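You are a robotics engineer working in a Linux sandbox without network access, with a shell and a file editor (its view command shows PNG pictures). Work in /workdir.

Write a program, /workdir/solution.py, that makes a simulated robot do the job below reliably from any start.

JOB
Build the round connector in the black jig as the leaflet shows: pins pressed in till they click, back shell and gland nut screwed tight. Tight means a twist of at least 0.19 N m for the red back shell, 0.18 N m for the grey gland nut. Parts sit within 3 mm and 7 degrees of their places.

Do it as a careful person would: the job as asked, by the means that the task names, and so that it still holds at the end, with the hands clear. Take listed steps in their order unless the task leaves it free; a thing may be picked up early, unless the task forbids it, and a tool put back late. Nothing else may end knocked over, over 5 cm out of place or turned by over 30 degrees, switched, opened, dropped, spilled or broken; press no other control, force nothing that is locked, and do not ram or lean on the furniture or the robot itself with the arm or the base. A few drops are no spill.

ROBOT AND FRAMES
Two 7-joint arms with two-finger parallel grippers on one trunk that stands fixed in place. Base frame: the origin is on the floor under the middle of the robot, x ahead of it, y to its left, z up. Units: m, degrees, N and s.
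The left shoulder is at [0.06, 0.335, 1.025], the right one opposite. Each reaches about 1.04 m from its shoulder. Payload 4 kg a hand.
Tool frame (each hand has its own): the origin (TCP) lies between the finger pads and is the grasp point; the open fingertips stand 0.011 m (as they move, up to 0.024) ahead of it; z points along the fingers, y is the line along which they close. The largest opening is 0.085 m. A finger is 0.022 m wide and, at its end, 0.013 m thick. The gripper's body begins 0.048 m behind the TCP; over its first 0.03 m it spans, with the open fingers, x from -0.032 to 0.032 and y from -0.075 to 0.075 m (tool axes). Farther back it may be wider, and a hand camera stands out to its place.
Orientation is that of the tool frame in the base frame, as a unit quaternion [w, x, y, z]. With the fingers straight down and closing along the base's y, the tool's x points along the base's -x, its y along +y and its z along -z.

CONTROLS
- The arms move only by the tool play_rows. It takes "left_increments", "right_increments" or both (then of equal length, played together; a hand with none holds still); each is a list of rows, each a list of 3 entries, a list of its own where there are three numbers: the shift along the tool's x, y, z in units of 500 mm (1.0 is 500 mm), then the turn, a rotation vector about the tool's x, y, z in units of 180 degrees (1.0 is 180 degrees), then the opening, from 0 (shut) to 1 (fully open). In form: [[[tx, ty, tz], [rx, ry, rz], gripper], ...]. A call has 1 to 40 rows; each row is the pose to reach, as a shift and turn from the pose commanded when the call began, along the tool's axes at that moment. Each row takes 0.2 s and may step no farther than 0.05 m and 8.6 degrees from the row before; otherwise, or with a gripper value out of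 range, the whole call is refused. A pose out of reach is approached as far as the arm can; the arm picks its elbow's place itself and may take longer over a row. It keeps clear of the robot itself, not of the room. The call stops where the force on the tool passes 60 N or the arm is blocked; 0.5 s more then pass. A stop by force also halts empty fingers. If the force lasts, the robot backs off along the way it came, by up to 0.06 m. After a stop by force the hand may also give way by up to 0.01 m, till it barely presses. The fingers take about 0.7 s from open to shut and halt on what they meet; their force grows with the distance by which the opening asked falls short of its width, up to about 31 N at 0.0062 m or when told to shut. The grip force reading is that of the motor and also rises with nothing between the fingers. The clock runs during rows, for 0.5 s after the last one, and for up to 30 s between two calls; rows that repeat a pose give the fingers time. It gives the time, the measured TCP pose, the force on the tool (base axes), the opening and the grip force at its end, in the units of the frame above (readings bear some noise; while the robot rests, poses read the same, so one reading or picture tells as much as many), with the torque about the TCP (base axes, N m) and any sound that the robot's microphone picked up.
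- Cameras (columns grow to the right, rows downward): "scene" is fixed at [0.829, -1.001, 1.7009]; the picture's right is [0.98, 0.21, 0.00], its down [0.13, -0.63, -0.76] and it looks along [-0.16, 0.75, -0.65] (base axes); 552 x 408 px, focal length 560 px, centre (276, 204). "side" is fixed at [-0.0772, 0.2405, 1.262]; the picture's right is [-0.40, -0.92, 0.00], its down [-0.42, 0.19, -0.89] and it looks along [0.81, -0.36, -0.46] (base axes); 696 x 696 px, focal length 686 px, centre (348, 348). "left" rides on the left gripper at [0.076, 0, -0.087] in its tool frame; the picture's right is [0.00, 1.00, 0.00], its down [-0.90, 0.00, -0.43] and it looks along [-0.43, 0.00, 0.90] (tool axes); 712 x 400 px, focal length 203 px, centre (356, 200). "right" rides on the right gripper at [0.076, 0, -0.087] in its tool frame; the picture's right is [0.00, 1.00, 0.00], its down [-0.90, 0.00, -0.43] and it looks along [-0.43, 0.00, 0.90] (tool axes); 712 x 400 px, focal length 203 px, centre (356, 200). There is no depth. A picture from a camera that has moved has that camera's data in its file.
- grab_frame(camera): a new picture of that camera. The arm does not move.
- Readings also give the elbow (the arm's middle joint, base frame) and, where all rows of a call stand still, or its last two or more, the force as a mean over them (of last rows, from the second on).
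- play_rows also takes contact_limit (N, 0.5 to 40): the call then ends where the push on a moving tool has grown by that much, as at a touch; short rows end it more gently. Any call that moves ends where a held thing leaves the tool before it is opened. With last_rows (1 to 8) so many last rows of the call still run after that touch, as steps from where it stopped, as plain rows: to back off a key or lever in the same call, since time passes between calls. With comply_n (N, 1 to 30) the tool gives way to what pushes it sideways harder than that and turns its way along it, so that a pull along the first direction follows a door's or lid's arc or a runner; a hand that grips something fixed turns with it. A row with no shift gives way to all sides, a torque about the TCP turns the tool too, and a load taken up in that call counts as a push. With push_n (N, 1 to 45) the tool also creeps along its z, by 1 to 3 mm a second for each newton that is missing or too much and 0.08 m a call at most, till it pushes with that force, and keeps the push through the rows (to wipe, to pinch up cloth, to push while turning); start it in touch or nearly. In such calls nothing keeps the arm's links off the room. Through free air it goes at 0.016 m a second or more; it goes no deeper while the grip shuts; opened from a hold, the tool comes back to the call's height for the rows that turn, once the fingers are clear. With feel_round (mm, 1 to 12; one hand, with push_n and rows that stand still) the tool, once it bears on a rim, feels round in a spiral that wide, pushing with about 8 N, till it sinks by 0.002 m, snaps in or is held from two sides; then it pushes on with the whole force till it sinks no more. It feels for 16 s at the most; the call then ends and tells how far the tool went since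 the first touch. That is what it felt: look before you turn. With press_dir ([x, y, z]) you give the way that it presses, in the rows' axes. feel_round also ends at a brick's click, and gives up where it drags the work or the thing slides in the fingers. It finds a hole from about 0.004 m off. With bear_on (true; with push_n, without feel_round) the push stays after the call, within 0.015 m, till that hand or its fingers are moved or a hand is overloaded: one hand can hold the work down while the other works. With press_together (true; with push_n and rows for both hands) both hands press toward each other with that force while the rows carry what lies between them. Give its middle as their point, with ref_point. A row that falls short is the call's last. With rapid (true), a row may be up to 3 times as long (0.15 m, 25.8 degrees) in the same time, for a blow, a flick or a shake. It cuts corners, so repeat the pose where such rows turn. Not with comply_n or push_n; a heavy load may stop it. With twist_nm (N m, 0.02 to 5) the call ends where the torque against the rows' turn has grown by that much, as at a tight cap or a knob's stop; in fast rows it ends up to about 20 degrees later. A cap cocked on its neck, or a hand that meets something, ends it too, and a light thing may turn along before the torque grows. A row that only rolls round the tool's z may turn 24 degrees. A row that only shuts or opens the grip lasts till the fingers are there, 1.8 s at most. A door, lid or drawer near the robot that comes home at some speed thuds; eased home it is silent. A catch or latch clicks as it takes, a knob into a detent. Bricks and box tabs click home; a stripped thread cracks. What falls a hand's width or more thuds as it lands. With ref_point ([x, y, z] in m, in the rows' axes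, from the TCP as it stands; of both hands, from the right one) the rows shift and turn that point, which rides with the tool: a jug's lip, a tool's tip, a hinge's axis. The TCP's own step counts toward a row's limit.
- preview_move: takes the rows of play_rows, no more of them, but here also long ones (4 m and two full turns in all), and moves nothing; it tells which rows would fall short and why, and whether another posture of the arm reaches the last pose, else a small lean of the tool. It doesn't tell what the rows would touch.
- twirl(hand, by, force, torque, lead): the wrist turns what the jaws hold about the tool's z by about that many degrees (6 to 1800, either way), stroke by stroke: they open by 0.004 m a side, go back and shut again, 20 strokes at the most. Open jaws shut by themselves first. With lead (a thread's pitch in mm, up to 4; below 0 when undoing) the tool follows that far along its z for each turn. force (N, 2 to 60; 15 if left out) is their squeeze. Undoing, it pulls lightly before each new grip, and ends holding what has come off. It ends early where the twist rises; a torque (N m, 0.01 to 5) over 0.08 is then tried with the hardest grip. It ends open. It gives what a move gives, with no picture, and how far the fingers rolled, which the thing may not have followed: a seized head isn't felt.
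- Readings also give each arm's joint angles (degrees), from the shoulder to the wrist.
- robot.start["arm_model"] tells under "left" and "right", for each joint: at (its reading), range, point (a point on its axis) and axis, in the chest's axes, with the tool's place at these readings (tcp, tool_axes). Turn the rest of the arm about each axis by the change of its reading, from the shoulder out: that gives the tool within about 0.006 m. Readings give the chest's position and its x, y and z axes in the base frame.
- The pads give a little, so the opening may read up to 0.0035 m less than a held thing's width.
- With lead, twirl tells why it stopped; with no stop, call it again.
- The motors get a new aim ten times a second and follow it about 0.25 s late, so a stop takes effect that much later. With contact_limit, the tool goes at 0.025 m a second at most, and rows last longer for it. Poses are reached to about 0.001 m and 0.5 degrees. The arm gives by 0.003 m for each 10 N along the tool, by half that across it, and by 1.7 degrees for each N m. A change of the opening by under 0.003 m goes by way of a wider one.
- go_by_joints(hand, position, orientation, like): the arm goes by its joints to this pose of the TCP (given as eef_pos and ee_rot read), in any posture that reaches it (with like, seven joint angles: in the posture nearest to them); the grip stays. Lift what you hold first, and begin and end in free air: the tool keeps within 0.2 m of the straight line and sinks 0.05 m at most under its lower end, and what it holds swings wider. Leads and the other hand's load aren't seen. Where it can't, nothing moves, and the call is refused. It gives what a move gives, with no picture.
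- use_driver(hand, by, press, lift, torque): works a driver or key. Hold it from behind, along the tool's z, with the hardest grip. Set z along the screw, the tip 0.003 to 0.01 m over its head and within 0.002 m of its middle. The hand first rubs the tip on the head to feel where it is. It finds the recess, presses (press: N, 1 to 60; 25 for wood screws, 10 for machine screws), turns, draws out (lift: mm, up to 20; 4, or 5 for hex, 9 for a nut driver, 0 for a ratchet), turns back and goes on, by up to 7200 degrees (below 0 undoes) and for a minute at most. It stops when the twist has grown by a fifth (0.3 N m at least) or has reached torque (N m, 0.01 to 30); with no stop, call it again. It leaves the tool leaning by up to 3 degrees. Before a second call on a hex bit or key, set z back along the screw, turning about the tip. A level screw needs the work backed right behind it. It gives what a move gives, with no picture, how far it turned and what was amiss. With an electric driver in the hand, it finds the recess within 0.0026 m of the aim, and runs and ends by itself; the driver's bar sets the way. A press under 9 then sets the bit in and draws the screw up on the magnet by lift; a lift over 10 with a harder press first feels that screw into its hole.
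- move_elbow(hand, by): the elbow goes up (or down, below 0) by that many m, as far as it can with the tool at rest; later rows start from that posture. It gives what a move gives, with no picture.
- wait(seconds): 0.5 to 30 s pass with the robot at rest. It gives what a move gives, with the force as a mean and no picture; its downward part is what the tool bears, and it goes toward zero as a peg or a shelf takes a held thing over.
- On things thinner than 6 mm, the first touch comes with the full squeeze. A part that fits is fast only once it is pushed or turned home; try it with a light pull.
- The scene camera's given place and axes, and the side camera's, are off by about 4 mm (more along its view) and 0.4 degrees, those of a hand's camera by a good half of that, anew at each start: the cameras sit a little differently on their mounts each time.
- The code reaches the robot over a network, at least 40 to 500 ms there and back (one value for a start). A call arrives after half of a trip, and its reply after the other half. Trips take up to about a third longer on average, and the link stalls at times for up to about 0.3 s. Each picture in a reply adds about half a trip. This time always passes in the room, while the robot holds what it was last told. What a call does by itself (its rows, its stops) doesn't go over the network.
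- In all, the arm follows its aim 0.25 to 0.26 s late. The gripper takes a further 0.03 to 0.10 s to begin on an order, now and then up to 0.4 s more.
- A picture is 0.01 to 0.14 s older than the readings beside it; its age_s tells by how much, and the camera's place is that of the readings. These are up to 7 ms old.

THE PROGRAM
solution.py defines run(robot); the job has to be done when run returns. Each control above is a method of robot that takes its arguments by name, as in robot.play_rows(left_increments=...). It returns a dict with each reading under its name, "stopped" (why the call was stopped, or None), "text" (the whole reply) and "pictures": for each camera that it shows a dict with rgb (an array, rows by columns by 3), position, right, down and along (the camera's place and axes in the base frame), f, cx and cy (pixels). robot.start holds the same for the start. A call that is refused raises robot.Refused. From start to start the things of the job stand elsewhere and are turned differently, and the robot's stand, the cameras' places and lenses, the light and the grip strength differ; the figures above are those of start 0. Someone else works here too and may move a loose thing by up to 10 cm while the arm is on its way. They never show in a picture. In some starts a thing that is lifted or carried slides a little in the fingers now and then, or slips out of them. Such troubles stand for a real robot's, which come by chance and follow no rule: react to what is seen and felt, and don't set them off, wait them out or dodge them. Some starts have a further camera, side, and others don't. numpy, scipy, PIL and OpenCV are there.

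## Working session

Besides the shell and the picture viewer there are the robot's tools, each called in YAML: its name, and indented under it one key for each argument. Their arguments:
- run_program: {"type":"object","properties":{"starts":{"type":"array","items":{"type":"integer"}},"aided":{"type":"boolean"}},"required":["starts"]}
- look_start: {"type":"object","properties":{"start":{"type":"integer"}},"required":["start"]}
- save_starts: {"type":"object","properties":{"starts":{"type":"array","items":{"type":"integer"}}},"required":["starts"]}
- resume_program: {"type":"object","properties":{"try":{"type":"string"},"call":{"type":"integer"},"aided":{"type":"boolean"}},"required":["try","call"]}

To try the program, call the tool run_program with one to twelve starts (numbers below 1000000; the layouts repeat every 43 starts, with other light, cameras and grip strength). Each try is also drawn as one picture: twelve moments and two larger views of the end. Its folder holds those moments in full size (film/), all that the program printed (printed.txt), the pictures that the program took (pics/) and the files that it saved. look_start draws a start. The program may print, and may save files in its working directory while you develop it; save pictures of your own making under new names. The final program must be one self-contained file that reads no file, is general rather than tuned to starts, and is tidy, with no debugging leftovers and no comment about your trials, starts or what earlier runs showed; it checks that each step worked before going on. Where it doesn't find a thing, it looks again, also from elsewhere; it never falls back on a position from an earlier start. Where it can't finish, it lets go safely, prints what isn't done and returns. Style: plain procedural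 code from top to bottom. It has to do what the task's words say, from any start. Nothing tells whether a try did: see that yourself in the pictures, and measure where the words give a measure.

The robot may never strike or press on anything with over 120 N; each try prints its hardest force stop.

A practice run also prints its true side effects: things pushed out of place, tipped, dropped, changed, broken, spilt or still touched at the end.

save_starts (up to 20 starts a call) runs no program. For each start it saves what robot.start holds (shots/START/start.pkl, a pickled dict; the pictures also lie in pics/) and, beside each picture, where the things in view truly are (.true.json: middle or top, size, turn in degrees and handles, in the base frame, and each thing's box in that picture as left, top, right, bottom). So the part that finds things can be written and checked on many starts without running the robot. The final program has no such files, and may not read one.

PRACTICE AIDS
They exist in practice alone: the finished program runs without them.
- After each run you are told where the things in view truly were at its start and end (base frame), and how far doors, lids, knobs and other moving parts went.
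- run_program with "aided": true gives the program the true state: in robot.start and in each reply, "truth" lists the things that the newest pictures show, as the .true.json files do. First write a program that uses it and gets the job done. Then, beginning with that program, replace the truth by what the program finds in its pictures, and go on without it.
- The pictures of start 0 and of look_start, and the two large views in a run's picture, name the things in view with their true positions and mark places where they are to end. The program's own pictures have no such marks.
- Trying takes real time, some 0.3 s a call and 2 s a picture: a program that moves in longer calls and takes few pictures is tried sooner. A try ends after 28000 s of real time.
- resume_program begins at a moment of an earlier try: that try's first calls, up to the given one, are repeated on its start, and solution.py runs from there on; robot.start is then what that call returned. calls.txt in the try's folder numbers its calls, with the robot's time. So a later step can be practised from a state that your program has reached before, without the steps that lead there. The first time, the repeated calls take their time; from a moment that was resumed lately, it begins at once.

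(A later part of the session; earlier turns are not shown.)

View /workdir/tmp/a.png

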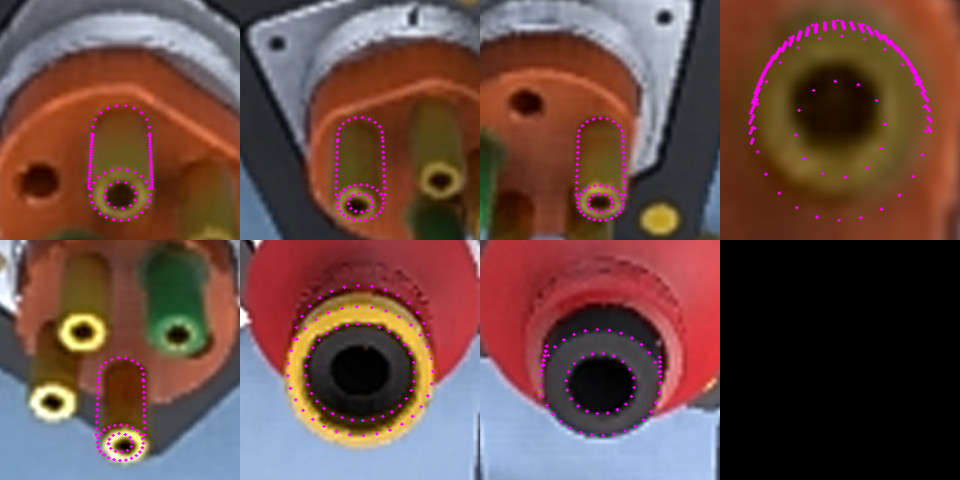

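```bash
cd /workdir; ls; wc -l src/*; cat src/a_head.py src/e_move.py
```

```text
brief.sh
build.py
cal0.py
chaos.py
data.py
dev_hooks.py
dims.py
ed.py
exp.py
exp1.py
exp2.py
exp3.py
exp4.py
fallen.py
heldset.py
lib0.py
meas.py
off.py
pics
rect.py
runs
sheet.py
shots
show.sh
solution.py
src
start0
t.py
t2.py
tmp
  104 src/a_head.py
  139 src/b_parts.py
  201 src/c_see.py
  166 src/d_fit.py
  282 src/e_move.py
  137 src/f_find.py
  262 src/g_hand.py
  291 src/h_mend.py
  216 src/i_job.py
 1798 total
"""Build the round connector in the black jig, in the order of the leaflet.

Every part is found in the pictures, measured closely with a hand camera, picked up,
measured again in the hand, set into its place by feel and checked before the next one.
Units are m, degrees and N. A pose is a 4 x 4 matrix; a part's frame has its origin in the
middle of its foot and z up.
"""
import cv2
import numpy as np
from scipy.ndimage import gaussian_filter, gaussian_filter1d
from scipy.spatial.transform import Rotation

HANDS = ("left", "right")
UP = np.array([0.0, 0.0, 1.0])
S = {}  # what the program knows of the robot and the bench


class Trouble(Exception):
    """A step did not work."""


# ---------------------------------------------------------------- poses

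def frame(p=(0, 0, 0), R=None):
    T = np.eye(4)
    T[:3, 3] = p
    if R is not None:
        T[:3, :3] = R
    return T


def turn(axis, angle):
    return Rotation.from_euler(axis, angle, degrees=True).as_matrix()


def upright(p, yaw):
    return frame(p, turn("z", yaw))


def tool_pose(p, yaw, lean=0.0):
    """Fingers down, turned by yaw; lean swings the camera's side of the hand upward."""
    return frame(p, turn("z", yaw) @ np.diag([-1.0, 1.0, -1.0]) @ turn("y", lean))


def shifted(T, d):
    return frame(T[:3, 3] + np.asarray(d, float), T[:3, :3])


def nudged(T, v):
    """T after a shift v[:3] and a turn v[3:] (radians), both in its own axes."""
    return T @ frame(v[:3], Rotation.from_rotvec(v[3:6]).as_matrix())


def carry(T, X):
    return X @ T[:3, :3].T + T[:3, 3]


def heading(T):
    """Yaw of a part or of the tool, read from its y axis."""
    return np.degrees(np.arctan2(-T[0, 1], T[1, 1]))


def leaning(T):
    """The tool's lean, as tool_pose takes it."""
    return np.degrees(np.arctan2(T[2, 0], -T[2, 2]))


def tilt_of(pose):
    """How far a part is from standing upright."""
    return np.degrees(np.arccos(np.clip(pose[2, 2], -1, 1)))


def wrap(angle, period=360.0):
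    return (angle + period / 2) % period - period / 2


def along(angle):
    return np.array([np.cos(np.radians(angle)), np.sin(np.radians(angle)), 0.0])


def bearing(d):
    return np.degrees(np.arctan2(d[1], d[0]))


def apart(A, B):
    """Level distance between two poses."""
    return float(np.linalg.norm(A[:2, 3] - B[:2, 3]))


# ---------------------------------------------------------------- the hand

CAMERA_AXES = np.array([[0.0, -0.9027, -0.4303], [1.0, 0.0, 0.0], [0.0, -0.4303, 0.9027]])
CAMERA = frame((0.0757, 0.0, -0.087), Rotation.from_matrix(CAMERA_AXES).as_matrix())
FULL_OPENING = 0.085


def fingertip(width):
    """How far the fingertips stand ahead of the TCP at this opening."""
    return np.sqrt(0.0575 ** 2 - (width / 2 - 0.0055) ** 2) - 0.0331


def box_corners(xs, ys, zs):
    return np.array([(x, y, z) for x in xs for y in ys for z in zs])


# ---------------------------------------------------------------- the robot's controls

def ask(control, **arguments):
    try:
        reply = getattr(S["robot"], control)(**arguments)
    except S["robot"].Refused as refusal:
        raise Trouble("the robot refused: %s" % refusal)
    if "left_eef_pos" in reply:
        S["now"] = reply
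    S["heard"] += str(reply.get("heard", ""))
    return reply


def tool(hand):
    w, x, y, z = S["now"][hand + "_ee_rot"]
    return frame(S["now"][hand + "_eef_pos"], Rotation.from_quat([x, y, z, w]).as_matrix())


def snap(camera):
    return make_view(camera, ask("grab_frame", camera=camera)["pictures"][camera], S["now"])


def offset(A, B):
    """The shift (m) and the turn (degrees) that lead from A to B, in A's axes."""
    D = np.linalg.inv(A) @ B
    return D[:3, 3], Rotation.from_matrix(D[:3, :3]).as_rotvec(degrees=True)


def between(A, B, stride):
    shift, rotation = offset(A, B)
    n = int(max(np.linalg.norm(shift) / stride, np.linalg.norm(rotation) / 8.4)) + 1
    return [nudged(A, np.r_[shift, np.radians(rotation)] * k / n) for k in range(1, n + 1)]


def row(hand, shift, rotation):
    return [(shift / 0.5).tolist(), (rotation / 180).tolist(), S["opening"][hand] / FULL_OPENING]


def glide(hand, poses, stride=0.048, rest=0, **options):
    """Lead the tool straight from pose to pose. Returns why it stopped, or None."""
    while poses:
        here = tool(hand)
        poses = [T for A, B in zip([here] + poses, poses) for T in between(A, B, stride)]
        moves = [offset(here, T) for T in poses]
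        n = 1
        while n < min(len(moves), 40 - rest) and np.linalg.norm(moves[n][1] - moves[n - 1][1]) < 8.5:
            n += 1
        poses = poses[n:]
        rows = [row(hand, *move) for move in moves[:n]]
        rows += rows[-1:] * (0 if poses else rest)
        stopped = ask("play_rows", **{hand + "_increments": rows}, **options)["stopped"]
        if stopped:
            return stopped
    return None


def stay(hand, count, **options):
    return ask("play_rows", **{hand + "_increments": [row(hand, np.zeros(3), np.zeros(3))] * count}, **options)


def set_opening(hand, width):
    """Open or shut the fingers; returns the opening that they reach."""
    S["opening"][hand] = float(np.clip(width, 0, FULL_OPENING))
    return stay(hand, 2)[hand + "_width"]


def settle(hand, T, within=0.0004, point=(0, 0, 0)):
    """Correct the tool's pose until this point of it is where T puts it."""
    for _ in range(4):
        here = tool(hand)
        miss = np.linalg.norm(carry(here, np.array(point)) - carry(T, np.array(point)))
        if miss < within and np.linalg.norm(offset(here, T)[1]) < 1000 * within:
            break
        glide(hand, [T], stride=0.02, rest=1)


# ---------------------------------------------------------------- reach and room

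UPPER_ARM, FOREARM, WRIST = 0.421, 0.315, 0.3095  # the last from the middle of the wrist to the TCP
NEAREST, FARTHEST = 0.262, 0.730  # of the wrist from the shoulder
SIDE = {"left": 1, "right": -1}
BLOCKS = {"jig": [(.046, .046, .031), (.068, .010, .006)], "shell": [(.030, .030, .026)], "rack": [(.085, .022, .050)]}


def shoulder(hand):
    return np.array(S["now"]["chest position"]) + (0.06, 0.335 * SIDE[hand], 0)


def arm_line(hand, T):
    return T[:3, 3] - WRIST * T[:3, 2] - shoulder(hand)


def wrist_roll(hand, T):
    """How far the tool's yaw is from the middle of the wrist's range."""
    return wrap(heading(T) - bearing(arm_line(hand, T)) - 168 * SIDE[hand])


def strain(hand, T):
    """0 for an easy pose, more near the arm's limits, infinite beyond them. The elbow is taken to be up."""
    d = arm_line(hand, T)
    length = np.linalg.norm(d)
    if not NEAREST - 0.001 < length < FARTHEST + 0.001:
        return np.inf
    dip = np.arccos((FOREARM ** 2 + length ** 2 - UPPER_ARM ** 2) / (2 * FOREARM * length)) - np.arcsin(d[2] / length)
    R = (turn("z", bearing(d)) @ turn("y", np.degrees(dip) + 90)).T @ T[:3, :3]
    swing, bend, roll = Rotation.from_matrix(R).as_euler("ZYZ", degrees=True)
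    loads = np.array([(length - 0.69) / (FARTHEST - 0.69 + 0.001), (0.33 - length) / (0.33 - NEAREST + 0.001),
                      (abs(wrap(roll + 168 * SIDE[hand])) - 100) / 50, (abs(swing) - 80) / 40, (bend - 100) / 14, (22 - bend) / 12])
    return np.inf if loads.max() > 1 else float((np.maximum(loads, 0) ** 2).sum())


def within_reach(hand, T):
    """T moved level toward or away from the shoulder as far as the arm needs."""
    d = arm_line(hand, T)
    length = np.clip(np.linalg.norm(d), NEAREST, FARTHEST)
    return shifted(T, along(bearing(d)) * (np.sqrt(max(length ** 2 - d[2] ** 2, 0)) - np.hypot(d[0], d[1])))


def hand_balls(hand, T, width):
    """Balls (x, y, z, radius) that fill the hand and the forearm."""
    tip, y = fingertip(width), width / 2
    balls = [(0, 0, -0.11, 0.042), (0.082, 0, -0.096, 0.021), (0.057, -0.015, -0.151, 0.03), (0.057, 0.04, -0.151, 0.03)]
    balls += [(0, 0, -z, 0.048) for z in (0.16, 0.21, 0.26, WRIST)]
    for s in (1, -1):
        balls += [(x, s * (y + 0.007), tip - z, 0.008) for x in (-0.004, 0.004) for z in (0.007, 0.018, 0.030)]
        balls += [(0, s * (y + 0.017), tip - 0.052, 0.019), (0, s * 0.054, -0.075, 0.021), (0, s * 0.02, -0.068, 0.022)]
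    balls = np.array(balls)
    balls[:, :3] = carry(T, balls[:, :3])
    d = arm_line(hand, T)
    forearm = [np.r_[shoulder(hand) + d * (1 - back / np.linalg.norm(d)), 0.05] for back in (0.08, 0.16)]
    return np.vstack([balls, forearm])


def part_balls(name, pose):
    """Balls that fill a part."""
    balls = []
    for r, bottom, top in BODIES[kind_of(name)]:
        r = 0.04 if name == "shell" and bottom else r
        size = min(r, (top - bottom) / 2, 0.008)
        for z in (bottom + size, top - size):
            balls += [np.r_[(r - size) * along(a) + z * UP, size + 0.001] for a in range(0, 360, 45)]
    balls = np.array(balls)
    balls[:, :3] = carry(pose, balls[:, :3])
    return balls


def gaps(X, skip=()):
    """How far these points are from the nearest thing on the bench."""
    found = [np.ones(X.shape[:-1])]
    for name, pose in S["things"].items():
        if name in skip:
            continue
        x, y, z = np.moveaxis(carry(np.linalg.inv(pose), X), -1, 0)
        if name == "leaflet":
            found += [np.max([np.abs(x) - 0.212, 0.5 * z - 0.866 * (y + 0.098), z - 0.266], axis=0), 0.16 - y]
        outside = [(np.abs(x) - a, np.abs(y) - b, z - h) for a, b, h in BLOCKS.get(name, ())]
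        outside += [(np.hypot(x, y) - r, bottom - z, z - top) for r, bottom, top in BODIES.get(kind_of(name), ())]
        found += [np.linalg.norm(np.maximum(d, 0), axis=0) + np.minimum(np.max(d, axis=0), 0) for d in outside]
    return np.min(found, axis=0)


def room(balls, skip=()):
    """The least gap between a set of balls and the things on the bench."""
    return (gaps(balls[..., :3], skip) - balls[..., 3]).min(-1)


def room_at(hand, T, lifts=0.0):
    """The least gap round the hand and what it holds, with the tool at T or that much higher."""
    balls, skip = hand_balls(hand, T, max(S["opening"][hand], S["now"][hand + "_width"])), ()
    if S["held"]:
        balls, skip = np.vstack([balls, part_balls(S["held"]["name"], T @ S["held"]["pose"])]), (S["held"]["name"],)
    balls = balls + np.multiply.outer(lifts, (0, 0, 1, 0))[..., None, :]
    return np.minimum(room(balls, skip), (balls[..., 2] - balls[..., 3]).min(-1) - S["bench"] + 0.005)


def crossing(hand, A, B, bow):
    """Poses from A, the tool's pose, to B. The wrist rolls by way of the middle of its range, upright if need be."""
    joint = -SIDE[hand] * S["now"][hand + "_joint angles"][6]
    turned = (wrist_roll(hand, B) - joint - wrap(wrist_roll(hand, A) - joint)
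              + bearing(arm_line(hand, B)) - bearing(arm_line(hand, A)))
    shift, leans = B[:3, 3] - A[:3, 3], np.array([leaning(A), leaning(B)])
    for knots, turns, dips in (((0, 1), (0, 1), leans), ((0, 0.25, 0.75, 1), (0, 0, 1, 1), (leans[0], 0, 0, leans[1]))):
        rates = np.hypot(np.diff(turns) * turned, np.diff(dips)) / np.diff(knots)
        n = int(max((np.linalg.norm(shift) + np.linalg.norm(bow)) / pace(), rates.max() / 7.8)) + 1
        way = [within_reach(hand, tool_pose(A[:3, 3] + t * shift + np.sin(np.pi * t) * bow,
                                            heading(A) + turned * np.interp(t, knots, turns), np.interp(t, knots, dips)))
               for t in np.linspace(0, 1, n + 1)]
        if np.abs(leans).max() < 10 or all(strain(hand, T) < np.inf for T in way):
            break
    return way


def pace():
    """The longest step of a row: what is held goes slowly."""
    return 0.02 if S["held"] else 0.044


def route(hand, goal):
    """A way to goal that keeps clear of everything known; a held part stays low, so that a fall does little."""
    here = tool(hand)
    far = apart(here, goal) > 0.03 or np.linalg.norm(offset(here, goal)[1]) > 20
    wanted = 0.016 if far else min(0.01, room_at(hand, here), room_at(hand, goal)) - 0.001
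    level = (min if S["held"] else max)(here[2, 3], goal[2, 3])
    ends = [shifted(T, min(level - T[2, 3], 0.1) * UP) for T in (here, goal)]
    lifts = np.r_[np.arange(0, 0.06, 0.005), np.arange(0.06, 0.25, 0.015)]
    ways = []
    for bow in (0, 0.04, -0.04, 0.08, -0.08) if apart(here, goal) > 0.08 else (0,):
        way = crossing(hand, *ends, bow * along(bearing(goal[:3, 3] - here[:3, 3]) + 90))
        free = np.array([np.minimum.accumulate(room_at(hand, T, lifts)[::-1])[::-1] for T in way])
        needed = lifts[(free >= np.minimum(wanted, free[:, -1:])).argmax(1)]
        run = np.r_[0, np.cumsum([apart(A, B) + 0.003 for A, B in zip(way, way[1:])])]
        needed = (needed - 1.2 * np.maximum(0, np.abs(run[:, None] - run) - 1.1 * run[1])).max(1)
        gap = min(wanted, free[:, -1].min())
        ways.append((needed.mean() + 0.15 * abs(bow) - 20 * gap, gap,
                     [within_reach(hand, shifted(T, lift * UP)) for T, lift in zip(way, needed)]))
    _, gap, way = min(ways, key=lambda entry: entry[0])
    if gap < min(wanted, 0):
        raise Trouble("there is no free way for the hand")
    return way + [within_reach(hand, shifted(goal, z * UP)) for z in np.arange(way[-1][2, 3] - goal[2, 3], 0, -pace())] + [goal]


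def reachable(hand, goal):
    """Whether there is a free way to goal that the arm can follow."""
    try:
        way = route(hand, goal)
    except Trouble:
        return False
    rows = [row(hand, *offset(tool(hand), T)) for T in way[::-(len(way) // 40 + 1)][::-1]]
    return "fall short" not in ask("preview_move", **{hand + "_increments": rows})["text"]


def unwind(hand):
    """Bring the arm back to its usual posture, high over the bench."""
    glide(hand, [shifted(tool(hand), max(0, S["bench"] + 0.28 - tool(hand)[2, 3]) * UP)], stride=pace())
    direction = np.clip(bearing(tool(hand)[:3, 3] - shoulder(hand)), -45, 45)
    for distance in (0.5, 0.42, 0.56, 0.34):
        T = tool_pose(shoulder(hand) + distance * along(direction) + 0.05 * UP, direction + 180)
        x, y, z, w = Rotation.from_matrix(T[:3, :3]).as_quat()
        try:
            ask("go_by_joints", hand=hand, position=T[:3, 3].tolist(), orientation=[w, x, y, z],
                like=[-direction, 20, 0, 85, 0, 75, 0])
            return
        except Trouble:
            continue


def travel(hand, goal, rest=2, within=0.006):
    """Go to goal through free air."""
    for attempt in range(3):
        if attempt == 2 or abs(S["now"][hand + "_joint angles"][4]) > 100 and S["now"][hand + "_joint angles"][5] < 0:
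            unwind(hand)
        stopped = glide(hand, route(hand, goal), stride=pace() + 0.004, rest=rest)
        if stopped:
            raise Trouble("the arm was stopped on its way: " + stopped)
        if close_to(tool(hand), goal, within, 500 * within):
            return
    raise Trouble("the arm does not reach")


def close_to(A, B, distance, angle):
    shift, rotation = offset(A, B)
    return np.linalg.norm(shift) < distance and np.linalg.norm(rotation) < angle


def park(hand):
    """Take the hand up and aside."""
    at = shoulder(hand) + 0.33 * along(50 * SIDE[hand]) + 0.03 * UP
    if np.linalg.norm(tool(hand)[:3, 3] - at) > 0.03:
        roll = np.clip(wrist_roll(hand, tool(hand)), -120, 120)
        travel(hand, tool_pose(at, (50 + 168) * SIDE[hand] + roll), rest=0, within=0.05)


def other(hand):
    return HANDS[hand == "left"]


def use(hand):
    """Make way for this hand."""
    if S["busy"] != hand:
        park(other(hand))
        S["busy"] = hand
```

```bash
cd /workdir; cat src/g_hand.py src/h_mend.py
```

```text
# ---------------------------------------------------------------- picking up

# The width where the fingers grip, and the height of the fingertips above the foot.
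GRIPS = {"shell": (.050, .028), "insert": (.045, .016), "earth": (.011, .054), "brass": (.010, .051),
         "spacer": (.045, .0025), "back": (.059, .025), "seal": (.022, .014), "ring": (.030, .0025), "nut": (.041, .006)}
# What a part goes on, and how far its foot ends above that thing's foot.
SEATS = {"shell": ("jig", .004), "insert": ("shell", .026), "earth": ("insert", -.020), "brass": ("insert", -.017),
         "spacer": ("insert", .026), "back": ("shell", .026), "seal": ("back", .064), "ring": ("seal", .012),
         "nut": ("ring", -.010)}
# How far above its seat a part can first touch, and where a thread begins.
ENTRY = {"shell": .022, "insert": .012, "earth": .046, "brass": .043, "spacer": .020, "back": .046,
         "seal": .012, "ring": .010, "nut": .022}
THREAD = {"back": .0063, "nut": .0045}
PRESSED = ("insert", "earth", "brass", "seal", "ring")
PIN_HOLES = {"earth": 0, "brass 1": 1, "brass 2": 2, "brass 3": 3, "brass 4": 4}
PITCH = {"back": 2.0, "nut": 1.5}  # mm
TWIST = 0.32  # N m, well over the least that counts as tight
SPARE = 0.014  # of the opening over a part's width


def seat_of(name):
    """Where a part is to end, by the measured poses of what is built."""
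    base, height = SEATS[kind_of(name)]
    below = S["things"][base] if base == "jig" or base in S["built"] else seat_of(base)
    return upright(below[:3, 3], heading(below)) @ frame(HOLES[PIN_HOLES.get(name, 0)] * (name in PIN_HOLES) + height * UP)


def outward(pin):
    """The direction from the connector's middle to this pin's hole."""
    return heading(seat_of(pin)) + bearing(HOLES[PIN_HOLES[pin]])


def grasp_pose(kind, part, yaw, lean):
    """The tool's pose for a standing part; a leaning finger takes it with its lowest corner."""
    width, low = GRIPS[kind]
    T = tool_pose((0, 0, 0), yaw, lean)
    corner = carry(part, low * UP) + along(yaw) * 0.011 * (1 - lean / 55)
    return shifted(T, corner - carry(T, np.array([-0.011, 0, fingertip(width)])))


def trouble_at(hand, T, rise, width, skip):
    """How awkward it is to come down to T from that high above it."""
    cost = max(strain(hand, T), strain(hand, shifted(T, rise * UP)))
    for share in (0.85, 0.7, 0.55, 0.4, 0.2) if abs(leaning(T)) > 20 else ():
        cost += 0.3 * ramp(abs(wrist_roll(hand, T)), 70, 130)
        if cost < np.inf and strain(hand, within_reach(hand, tool_pose(T[:3, 3], heading(T), share * leaning(T)))) > 1.5:
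            cost = np.inf
    if cost < np.inf:
        gap = min(room(hand_balls(hand, shifted(T, k * rise * UP), width), skip) for k in (0, 1))
        cost += 2 * ramp(gap, 0.022, 0.004) ** 2 + 2000 * max(0, 0.004 - gap)
    return cost


def roll_between(hand, A, B):
    return abs(wrist_roll(hand, A) - wrist_roll(hand, B)) / 360


def best_place(hand, name, held, start):
    """The cost and the tool's pose of the best way to seat a part that is held like this."""
    kind = kind_of(name)
    seat, back = seat_of(name), np.linalg.inv(held)
    skip = set(S["built"]) | {name, "jig"}
    options = [(np.inf, None)]
    for yaw in range(0, 360, PERIOD.get(kind, 15)):
        T = seat @ upright((0, 0, 0), yaw) @ back
        cost = trouble_at(hand, T, ENTRY[kind] + 0.005, GRIPS[kind][0] + SPARE, skip)
        if name in RACKED:
            cost += abs(wrap(heading(T) - outward(name), 180)) / 180
        options.append((cost + roll_between(hand, start, T), T))
    return min(options, key=lambda option: option[0])


def lowest_corner(T, width):
    return carry(T, box_corners((-0.011, 0.011), [0], [fingertip(width)]))[:, 2].min()


def headroom(name, T):
    """How far the tool has to rise from T for its fingers to clear this part."""
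    return heights(kind_of(name), S["things"][name])[1] - lowest_corner(T, GRIPS[kind_of(name)][0])


def ready_height(name):
    """How far above its grasp the hand takes the last look at a standing part."""
    kind = kind_of(name)
    return 0.055 if name in RACKED else height_of(kind) - GRIPS[kind][1] + 0.025


def touching(name):
    """This part and the things that it lies on or in."""
    balls = part_balls(name, S["things"][name])
    return [name] + [thing for thing in S["built"] + ["jig"] if room(balls, set(S["things"]) - {thing}) < 0.002]


def grasps(hand, name, part, leans):
    """The ways to take a standing part, cheapest first."""
    kind, skip = kind_of(name), touching(name)
    options = []
    for lean in leans:
        for yaw in range(0, 360, 15):
            T = grasp_pose(kind, part, yaw, lean)
            cost = trouble_at(hand, T, ready_height(name), GRIPS[kind][0] + SPARE, skip)
            if cost < np.inf and not (kind == "insert" and abs(wrap(yaw - heading(part), 180)) < 45):
                options.append((cost + lean / 25 + roll_between(hand, tool(hand), T), T))
    return sorted(options, key=lambda option: option[0])


def direct_grasp(name, part):
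    """The cost and the pose of the best grasp from which the building hand can seat this part."""
    hand, kind = S["builder"], kind_of(name)
    best = (np.inf, None)
    for cost, T in grasps(hand, name, part, (0, 8, 16) if name in RACKED else (0,)):
        if cost < best[0]:
            cost += best_place(hand, name, np.linalg.inv(T) @ part, T)[0]
            best = min(best, (cost, T), key=lambda option: option[0])
    return best


def choose_grasp(name, at_work=None):
    """Hand and pose for taking a part, and whether it has to be brought nearer first. A hand at work keeps it if it can."""
    part = S["things"][name]
    cost, T = direct_grasp(name, part)
    options = [(cost, S["builder"], T, False)]
    if (cost > 3.0 or at_work == other(S["builder"])) and name in LOOSE:
        for hand in HANDS:
            options += [(3.0 + cost + (hand != S["builder"]), hand, T, True)
                        for cost, T in grasps(hand, name, part, range(0, 51, 10))[:1]]
    cost, hand, T, fetch = min(options, key=lambda option: option[0] - 3 * (option[1] == at_work))
    if cost == np.inf:
        raise Trouble("the %s is out of reach" % name)
    return hand, T, fetch


def lower(hand, T, limit):
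    """Go to T slowly, and stop at a touch. Tells whether something was touched."""
    return bool(glide(hand, [T], stride=0.005, contact_limit=limit))


def rise(hand, height, stride=0.02):
    glide(hand, [shifted(tool(hand), height * UP)], stride=stride, rest=1)


def gripping():
    held = S["held"]
    return bool(held) and S["now"][held["hand"] + "_width"] > held["width"] - 0.004


def check_grip():
    if not gripping():
        raise Trouble("the %s slipped out of the fingers" % S["held"]["name"])


def reach_for(hand, name, T, width):
    """Lower the open fingers round a part that has just been measured, where it is that wide."""
    S["opening"][hand] = min(width + SPARE, FULL_OPENING)
    above = shifted(T, (headroom(name, T) + 0.006) * UP)
    glide(hand, [shifted(above, max(0, tool(hand)[2, 3] - above[2, 3]) * UP), above], stride=0.025, rest=1)
    settle(hand, above, 0.001)
    if lower(hand, T, 5) and tool(hand)[2, 3] - T[2, 3] > 0.002:
        raise Trouble("the fingers met something beside the %s" % name)
    settle(hand, T, 0.0005)


def pick(hand, name, T, width):
    """Take a part and lift it."""
    part = S["things"][name]
    reach_for(hand, name, T, width)
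    found = set_opening(hand, 0)
    if not 0.8 * width - 0.002 < found < 1.1 * width + 0.002:
        raise Trouble("the fingers missed the %s" % name)
    back = np.linalg.inv(tool(hand))
    pads = carry(back @ part, UP * carry(np.linalg.inv(part) @ tool(hand), (fingertip(width) - 0.005) * UP)[2])
    pivot = frame(pads * (1, 0, 1), back[:3, :3] @ part[:3, :3] @ turn("z", heading(np.linalg.inv(part) @ tool(hand))))
    S["held"] = {"name": name, "hand": hand, "width": found, "pivot": pivot, "home": part,
                 "pose": shifted(back @ part, (0, -pads[1], 0)), "spread": GRIPPED if tilt_of(part) < 0.5 else LOOSELY}
    rise(hand, 0.055 if name in RACKED and tilt_of(part) < 20 else 0.02)


GRIPPED = (0.0007, 0.0003, 0.0005, 0.3, 0.7, 1.0)
LOOSELY = (0.0012, 0.0004, 0.0012, 1.0, 3.0, 2.0)
SLID = (0.0008, 0.0004, 0.006, 0.6, 2.5, 2.0)


def in_hand(view):
    """The held part's pose by this view. It may have slid down between the fingers and tipped a little."""
    held = S["held"]
    kind = kind_of(held["name"])
    guess, pivot = view["tool"] @ held["pose"], view["tool"] @ held["pivot"]
    spin = np.r_[np.ones(5), 1.0 if kind in PERIOD else 0.001]
    pose, quality = fit(kind, guess, [view], held["spread"] * spin, pivot, reaches=(2.5, 2, 1.5))
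    tipped = [pivot @ frame(R=turn("y", tip)) @ np.linalg.inv(pivot) @ guess for tip in (-4, -2, 0, 2, 4)]
    for start in scan(kind, tipped, np.outer(np.arange(-0.012, 0.0061, 0.0005), pivot[:3, 2]), [view])[:2]:
        slid, better = fit(kind, guess, [view], SLID * spin, pivot, start=start, reaches=(2.5, 2, 1.5))
        if better > quality + 0.1 and abs(offset(guess, slid)[0][2]) > 0.0015:
            pose, quality = slid, better
    return pose, quality


def look_at_held():
    held = S["held"]
    check_grip()
    view = snap(held["hand"])
    pose, quality = in_hand(view)
    held["pose"] = np.linalg.inv(view["tool"]) @ pose
    return quality


def let_go(hand, clear):
    """Open the fingers and draw them up by that much."""
    held, S["held"] = S["held"], None
    S["things"][held["name"]] = tool(hand) @ held["pose"]
    set_opening(hand, held["width"] + SPARE)
    rise(hand, clear)


def resting(kind, R):
    """The pose of a part that is turned like this and rests on a level top, its middle over the origin."""
    pose = frame(-R @ UP * height_of(kind) / 2, R)
    return shifted(pose, -heights(kind, pose)[0] * UP)


def free_spots(hand, name, rest):
    """The tool's poses for laying the held part on the bench like rest, in easy reach: good ones, unlike each other."""
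    kind, back, width = kind_of(name), rest @ np.linalg.inv(S["held"]["pose"]), S["held"]["width"]
    X = floor_plan(S["outline"][0][:2, 3], (0.5, 0.5), 0.025)["points"].reshape(-1, 3) + S["bench"] * UP
    gap = np.minimum(gaps(X + 0.005 * UP, (name,)), inside_bench(X) - 0.04) - max(width, height_of(kind)) / 2
    arm = X + (WRIST + 0.05) * UP - shoulder(S["builder"])
    lying = np.sin(np.radians(tilt_of(rest)))
    costs = (4 * ramp(gap, 0.07 + 0.05 * lying, 0.0) ** 2 + 40 * np.maximum(0, np.abs(np.linalg.norm(arm, axis=1) - 0.53) - 0.13)
             + np.linalg.norm(X - S["things"]["jig"][:3, 3], axis=1) + np.linalg.norm(X - tool(hand)[:3, 3], axis=1))
    options, least = [], 12.0
    for k in np.argsort(costs):
        if gap[k] > 0.006 and costs[k] < least + 1.5:
            for place in (upright(X[k], yaw) for yaw in range(0, 360, 20)):
                T = place @ back
                cost = (costs[k] + trouble_at(hand, T, 0.04, width + SPARE, (name,)) + roll_between(hand, tool(hand), T)
                        + 1.5 * ((place @ rest)[:3, 2] @ along(bearing(arm[k]))) ** 2)
                options, least = options + [(cost, T)], min(least, cost)
    chosen = []
    for cost, T in sorted(options, key=lambda option: option[0]):
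        if cost < least + 5 and len(chosen) < 12 and not any(close_to(T, known, 0.08, 30) for known in chosen):
            chosen.append(T)
    return chosen


def lay(hand, T, height):
    """Carry the held part to that height above this pose of the tool, and let it down until it bears."""
    name, place = S["held"]["name"], T @ S["held"]["pose"]
    travel(hand, shifted(T, height * UP))
    check_grip()
    lower(hand, shifted(T, -0.012 * UP), 3)
    let_go(hand, height_of(kind_of(name)) + 0.01)
    S["things"][name] = place


def set_down(hand, name, rest):
    """Lay the held part on a free spot of the bench."""
    for T in free_spots(hand, name, rest):
        height = 0.012 + max(0, S["bench"] - lowest_corner(T, S["held"]["width"]))
        if reachable(hand, shifted(T, height * UP)):
            return lay(hand, T, height)
    raise Trouble("there is no free spot for the %s" % name)

# ---------------------------------------------------------------- mending a fall

# Where the fingers take a fallen part: its width there, and the height above its foot.
WAISTS = {"shell": (.060, .024), "insert": (.045, .018), "earth": (.011, .057), "brass": (.010, .054), "spacer": (.045, .007),
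          "back": (.059, .032), "seal": (.022, .014), "ring": (.030, .007), "nut": (.041, .011)}
TWO_WAY = ("spacer", "seal", "ring")  # alike at both ends
COLOURS = {"shell": ["grey"], "insert": ["orange"], "earth": ["green", "yellow"], "brass": ["yellow"], "spacer": ["paper"],
           "back": ["red"], "seal": ["black"], "ring": ["yellow"], "nut": ["grey"]}
DULL = {"grey", "paper", "black"}  # colours that any thing may show


def hull_points(name, pose):
    """Points that enclose a thing, with a little to spare."""
    points = [box_corners((-a, a), (-b, b), (0, h)) for a, b, h in np.reshape(BLOCKS.get(name, []), (-1, 3)) + 0.003]
    points += [[(r + 0.004) * along(a) + z * UP for a in range(0, 360, 30) for z in (bottom, top + 0.002)]
               for r, bottom, top in BODIES.get(kind_of(name), ())]
    if name == "leaflet":
        points += [box_corners((-0.22, 0.22), [y], [z]) for y, z in ((-0.105, 0), (0.06, 0.275), (0.16, 0))]
    return carry(pose, np.vstack(points))


def own_colour(name, view):
    return np.max([colour_maps(view)[colour] for colour in COLOURS[kind_of(name)]], axis=0)


def lookalikes(name):
    """Hulls of the other things that have this part's colour, the dot on the jig among them."""
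    colours = set(COLOURS[kind_of(name)])
    hulls = [hull_points(thing, pose) for thing, pose in S["things"].items()
             if thing != name and (thing == "leaflet" or colours & set(COLOURS.get(kind_of(thing), ())))]
    return hulls + [carry(S["things"]["jig"], box_corners((-0.042, -0.028), (-0.042, -0.028), [0.031]))] * ("yellow" in colours)


def outside(view, hulls):
    """The pixels that show neither the hand nor any of these hulls."""
    free = view["clear"].copy()
    for points in hulls:
        cv2.fillConvexPoly(free, cv2.convexHull(np.clip(project(view, points), -5000, 5000).astype(np.int32)), 0.0)
    return free


def colour_share(name, pose, views):
    """The share of a part's edges that have its colour on one side, where no lookalike is."""
    shown, count = 0.0, 0.0
    for view in views:
        rows = outline("fallen " + kind_of(name), pose, view, covers(name, pose))
        if len(rows):
            uv, n = normals(view, pose, rows)
            free = sample(outside(view, lookalikes(name)), uv)
            shown += free @ sample(own_colour(name, view), uv + np.multiply.outer((-2, 2), n)).max(0)
            count += max(free.sum(), 0.5 * len(rows))
    return shown / max(count, 1)


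def evidence(name, views, X):
    """How well the views agree that this part's colour is at these points, where nothing else accounts for it."""
    dull = COLOURS[kind_of(name)][0] in DULL
    hulls = [hull_points(thing, pose) for thing, pose in S["things"].items() if thing != name] if dull else lookalikes(name)
    total, weights = -1.0, 0.01
    for view in views:
        uv, eye = project(view, X), camera_pose(view)[:3, 3]
        behind = eye + (X - eye) * (eye[2] - S["bench"]) / np.maximum(eye[2] - X[..., 2:], 1e-3)
        weight = sample(outside(view, hulls), uv) * ((inside_bench(behind) > 0.005) | (not dull))
        total, weights = total + weight * (3 * sample(own_colour(name, view), uv) - 2), weights + weight
    return np.maximum(total / weights, 0).astype(np.float32)


def sightings(name, views, near, radius):
    """The places round near where the views show something that may be this part's middle, likeliest first."""
    kind, cell = kind_of(name), 0.0025
    size = max(height_of(kind), 2 * BODIES[kind][0][0])
    plan = floor_plan(near, (radius, radius), cell)["points"]
    X = np.array([plan + (S["bench"] + z) * UP for z in np.arange(0.003, 0.16, 0.004)])
    found = evidence(name, views, X.reshape(-1, *plan.shape[1:])).reshape(X.shape[:-1]) * (inside_bench(plan) > 0)
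    spread = size / 3 / np.array([0.004, cell, cell])
    score, places = gaussian_filter(found, spread, mode="constant"), []
    for _ in range(3):
        if score.max() < 0.002:
            break
        place = peak = X[np.unravel_index(score.argmax(), score.shape)]
        for _ in range(3):
            weight = found * (np.linalg.norm(X - place, axis=-1) < 0.7 * size)
            place = np.tensordot(weight, X, 3) / (weight.sum() + 1e-9)
        if all(np.linalg.norm(place - known) > size / 2 for known in places):
            places.append(place)
        score[:, np.linalg.norm(plan[..., :2] - peak[:2], axis=-1) < size] = 0
    return places


def measure_fallen(name, views, middle):
    """The pose of a part that lies anyhow about this point, on the bench or on something, and how well it fits."""
    kind, model = kind_of(name), "fallen " + kind_of(name)
    centre, hiding = frame(height_of(kind) / 2 * UP), covers(name, frame(middle))

    def refine(pose):
        spread = (0.01, 0.01, 0.01, 15, 15, 10 if kind in PERIOD else 0.01)
        return fit(model, pose, views, spread, pose @ centre, hiding, reaches=(6, 4, 3, 2, 1.5, 1.5))

    def best_of(tilts, step, level, span, rises):
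        poses = [resting(kind, turn("z", yaw) @ turn("y", tilt)) for tilt in tilts for yaw in range(0, 360, step)]
        poses = [shifted(pose, (*middle[:2], max(S["bench"], level - (pose @ centre)[2, 3]))) for pose in poses]
        steps, starts = np.arange(-span, span + 1e-6, 0.003), []
        for pose in scan(model, poses, box_corners(steps, steps, rises), views, hiding, blur=2.0):
            if len(starts) < 4 and all(pose[:3, 2] @ start[:3, 2] < 0.9 for start in starts):
                starts.append(pose)
        return list(map(refine, starts))

    fits = best_of((0, 75, 90, 105, 180), 6, 0, 0.027, [0])
    fits += best_of(range(0, 181, 15), 15, middle[2] - 0.012, 0.009, (0, 0.004, 0.008, 0.012))
    rough = max(fits, key=lambda entry: entry[1], default=(frame(middle), 0))[0] @ centre
    for flip in (0, 180):
        poses = [rough @ frame(R=turn("y", flip) @ turn("z", spin)) @ np.linalg.inv(centre)
                 for spin in range(0, PERIOD.get(kind, 1), 5)]
        fits += map(refine, scan(model, poses, np.outer(np.arange(-0.008, 0.0081, 0.001), rough[:3, 2]), views, hiding)[:3])
    return max(fits, key=lambda entry: entry[1], default=(rough, 0.0))


def settled(name, pose, views):
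    """A measured pose, made exact where the part rests on the bench on an end or on its side."""
    kind = kind_of(name)
    if kind in TWO_WAY and tilt_of(pose) > 90:
        pose = pose @ frame(height_of(kind) * UP, turn("y", 180))
    if heights(kind, pose)[0] > S["bench"] + 0.0045:
        return pose
    tilt = min((0, 88 if name in RACKED else 90, 180), key=lambda tilt: abs(tilt - tilt_of(pose)))
    swing = tilt - tilt_of(pose) if abs(tilt - tilt_of(pose)) < 8 else 0
    R = Rotation.from_rotvec(swing * along(bearing(pose[:3, 2]) + 90), degrees=True).as_matrix() @ pose[:3, :3]
    middle = np.r_[carry(pose, height_of(kind) / 2 * UP)[:2], S["bench"]]
    return fit("fallen " + kind, shifted(resting(kind, R), middle), views, STANDING, frame(middle), covers(name, pose))[0]


def stands(name):
    """Whether a part is known to stand upright on the bench or in the rack."""
    pose = S["things"][name]
    return tilt_of(pose) < 0.5 and pose[2, 3] < S["bench"] + (0.008 if name in RACKED else 0.001)


def in_seat(name):
    """Whether a part is known to sit in its seat, if not yet pressed or screwed home."""
    kind, pose, seat = kind_of(name), S["things"][name], seat_of(name)
    top = height_of(kind) * UP
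    miss = carry(pose, top) - carry(seat, top)
    proud = ENTRY[kind] - 0.004 if kind in PRESSED else THREAD.get(kind, 0) + 0.002
    return (np.hypot(*miss[:2]) < 0.005 and tilt_of(pose) < 15 and -0.004 < miss[2] < proud
            and abs(wrap(heading(pose) - heading(seat), PERIOD.get(kind, 1))) < 8)


def touch_top(hand, name, height):
    """Let the shut fingertips down on a part's seat from that height; on a pin their edge, which so misses its neighbours.

    Returns the tool's pose for a part that is home.
    """
    top = carry(seat_of(name), (height_of(kind_of(name)) + fingertip(0)) * UP)
    if name in RACKED:
        poses = [tool_pose(top + 0.0075 * along(outward(name)), outward(name) + yaw) for yaw in (-15, 0, 15, 165, 180, 195)]
    else:
        poses = [tool_pose(top, heading(tool(hand)) + yaw) for yaw in range(0, 360, 30)]
    T = min(poses, key=lambda T: trouble_at(hand, T, height, 0, S["built"] + [name, "jig"]) + roll_between(hand, T, tool(hand)))
    S["opening"][hand] = 0.0
    travel(hand, shifted(T, height * UP), rest=1)
    settle(hand, shifted(T, height * UP), 0.0008)
    lower(hand, shifted(T, -0.005 * UP), 3)
    return T


def feel_for(pin):
    """Whether a pin has fallen into its hole."""
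    hand = S["builder"]
    use(hand)
    proud = -touch_top(hand, pin, 0.055)[2, 3] + tool(hand)[2, 3]
    rise(hand, 0.06 - proud)
    if -0.003 < proud < 0.008:
        S["things"][pin] = seat_of(pin)
    return -0.003 < proud < 0.008


def viewer(point):
    """The hand that is to look at this point, made ready."""
    spans = {hand: np.linalg.norm((point - shoulder(hand))[:2]) for hand in HANDS}
    hand = S["builder"] if spans[S["builder"]] < max(0.74, min(spans.values()) + 0.08) else other(S["builder"])
    use(hand)
    if hand not in S["calibrated"]:
        calibrate(hand)
    return hand


def examine(name, point):
    """Look closely for a part round this point. Tells whether it was found."""
    views = look_round(viewer(point), point)
    pose, quality = measure_fallen(name, views, (sightings(name, views, point, 0.04) + [point])[0])
    borne = heights(kind_of(name), pose)[0] < S["bench"] + 0.0045 or -0.02 < room(part_balls(name, pose), [name]) < 0.003
    if quality < 0.33 or colour_share(name, pose, views) < 0.45 or not (borne or apart(pose, seat_of(name)) < 0.01):
        return False
    S["things"][name] = settled(name, pose, views)
    return True


def search(name):
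    """Find a part again, however it lies: at its last place, in its seat, round about, then all over the bench."""
    last, lift = S["things"][name], height_of(kind_of(name)) / 2 * UP
    if name in RACKED and in_rack(last):
        S["things"][name] = upright(np.r_[last[:2, 3], S["bench"] + IN_RACK[kind_of(name)]], 0)
    if stands(name) and look_for(name, look_from(viewer(last[:3, 3]), carry(S["things"][name], lift), 0, 0.11)):
        return
    if apart(last, seat_of(name)) < 0.04 and (name in RACKED and feel_for(name) or examine(name, carry(seat_of(name), lift))):
        return
    bench, half = S["outline"]
    corners = carry(bench, box_corners((-half[0] / 2, half[0] / 2), (-half[1] / 2, half[1] / 2), [0]))
    for near in [np.r_[last[:2, 3], S["bench"]], *corners]:
        hand = viewer(near)
        sense = 1 if wrist_roll(hand, tool(hand)) > 0 else -1
        views = [look_from(hand, near, sense * roll, 0.22, 0.0) for roll in (120, 40, -40, -120)]
        if any(examine(name, point) for point in sightings(name, views, near, 0.28)):
            return
    raise Trouble("the %s is nowhere to be seen" % name)


def fallen_grasps(name, tilts):
    """Ways to take a part so that a swing of the hand gives it one of these tilts: cost, hand, pose, and how it rests."""
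    kind, part, skip = kind_of(name), S["things"][name], touching(name)
    width, waist = WAISTS[kind]
    if 12 < tilt_of(part) < 168:
        yaws = bearing(part[:3, 2]) + np.array([0, 180])
    else:
        yaws = heading(part) + np.arange(0, 360, 90 if kind == "shell" else 15)
    options = []
    for yaw in yaws:
        now = np.degrees(np.arctan2(part[:3, 2] @ along(yaw), part[2, 2]))
        for swing in {wrap(side * tilt - now) for tilt in tilts for side in (1, -1)}:
            rest = resting(kind, turn("y", swing) @ turn("z", -yaw) @ part[:3, :3])
            for lean in (lean for lean in range(-40, 81, 10) if -42 < lean + swing < 85):
                T = tool_pose((0, 0, 0), yaw, lean)
                T = shifted(T, carry(part, waist * UP) - carry(T, (fingertip(width) - 0.007) * UP))
                T = shifted(T, max(0, heights(kind, part)[0] + 0.001 - lowest_corner(T, width)) * UP)
                effort = (lean / 50) ** 2 * (3 if name in RACKED else 1) + ((lean + swing) / 60) ** 2
                options += [(effort + (hand != S["builder"]) + trouble_at(hand, T, 0.04, width + SPARE, skip), hand, T, rest)
                            for hand in HANDS]
    return sorted((option for option in options if option[0] < np.inf), key=lambda option: option[0])


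def pick_fallen(name, options, most):
    """Take a part in the first of these ways that the arm can follow. Returns the hand and how the part is to rest."""
    width = WAISTS[kind_of(name)][0]
    for cost, hand, T, rest in options[:8]:
        if cost < most:
            use(hand)
            S["opening"][hand] = min(width + SPARE, FULL_OPENING)
            above = shifted(T, (headroom(name, T) + 0.015) * UP)
            if reachable(hand, above):
                travel(hand, above)
                pick(hand, name, T, width)
                return hand, rest
    return None


def pick_fallen_pin(name):
    """Take a lying pin so that the building hand can seat it. Tells whether there was a way."""
    options = [(cost + best_place(hand, name, np.linalg.inv(T) @ S["things"][name], T)[0], hand, T, rest)
               for cost, hand, T, rest in fallen_grasps(name, [0]) if hand == S["builder"]]
    return pick_fallen(name, sorted(options, key=lambda option: option[0]), 8)


def turn_over(name):
    """Stand a fallen part up on the bench, or else lay it where that is easier."""
    taken = None
    if name not in RACKED:
        taken = pick_fallen(name, fallen_grasps(name, [0, 180] if name in TWO_WAY else [0]), 6)
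    taken = taken or pick_fallen(name, fallen_grasps(name, [88 if name in RACKED else 90]), 20)
    if not taken:
        raise Trouble("the %s lies where the fingers cannot take it" % name)
    set_down(taken[0], name, taken[1])
    if name in TWO_WAY and tilt_of(S["things"][name]) > 170:
        S["things"][name] = S["things"][name] @ frame(height_of(name) * UP, turn("y", 180))
    search(name)


def make_safe():
    """After a mishap: put back what is still held, open the fingers and draw them up."""
    hand, held = S["busy"], S["held"]
    if gripping():
        try:
            lay(hand, held["home"] @ np.linalg.inv(held["pose"]), 0.055 if held["name"] in RACKED else 0.015)
        except Trouble:
            if gripping():
                lower(hand, shifted(tool(hand), -0.2 * UP), 3)
    if S["held"]:
        let_go(hand, 0.01)
    elif S["opening"][hand] == 0:
        set_opening(hand, S["now"][hand + "_width"] + SPARE)
    rise(hand, 0.05)
```

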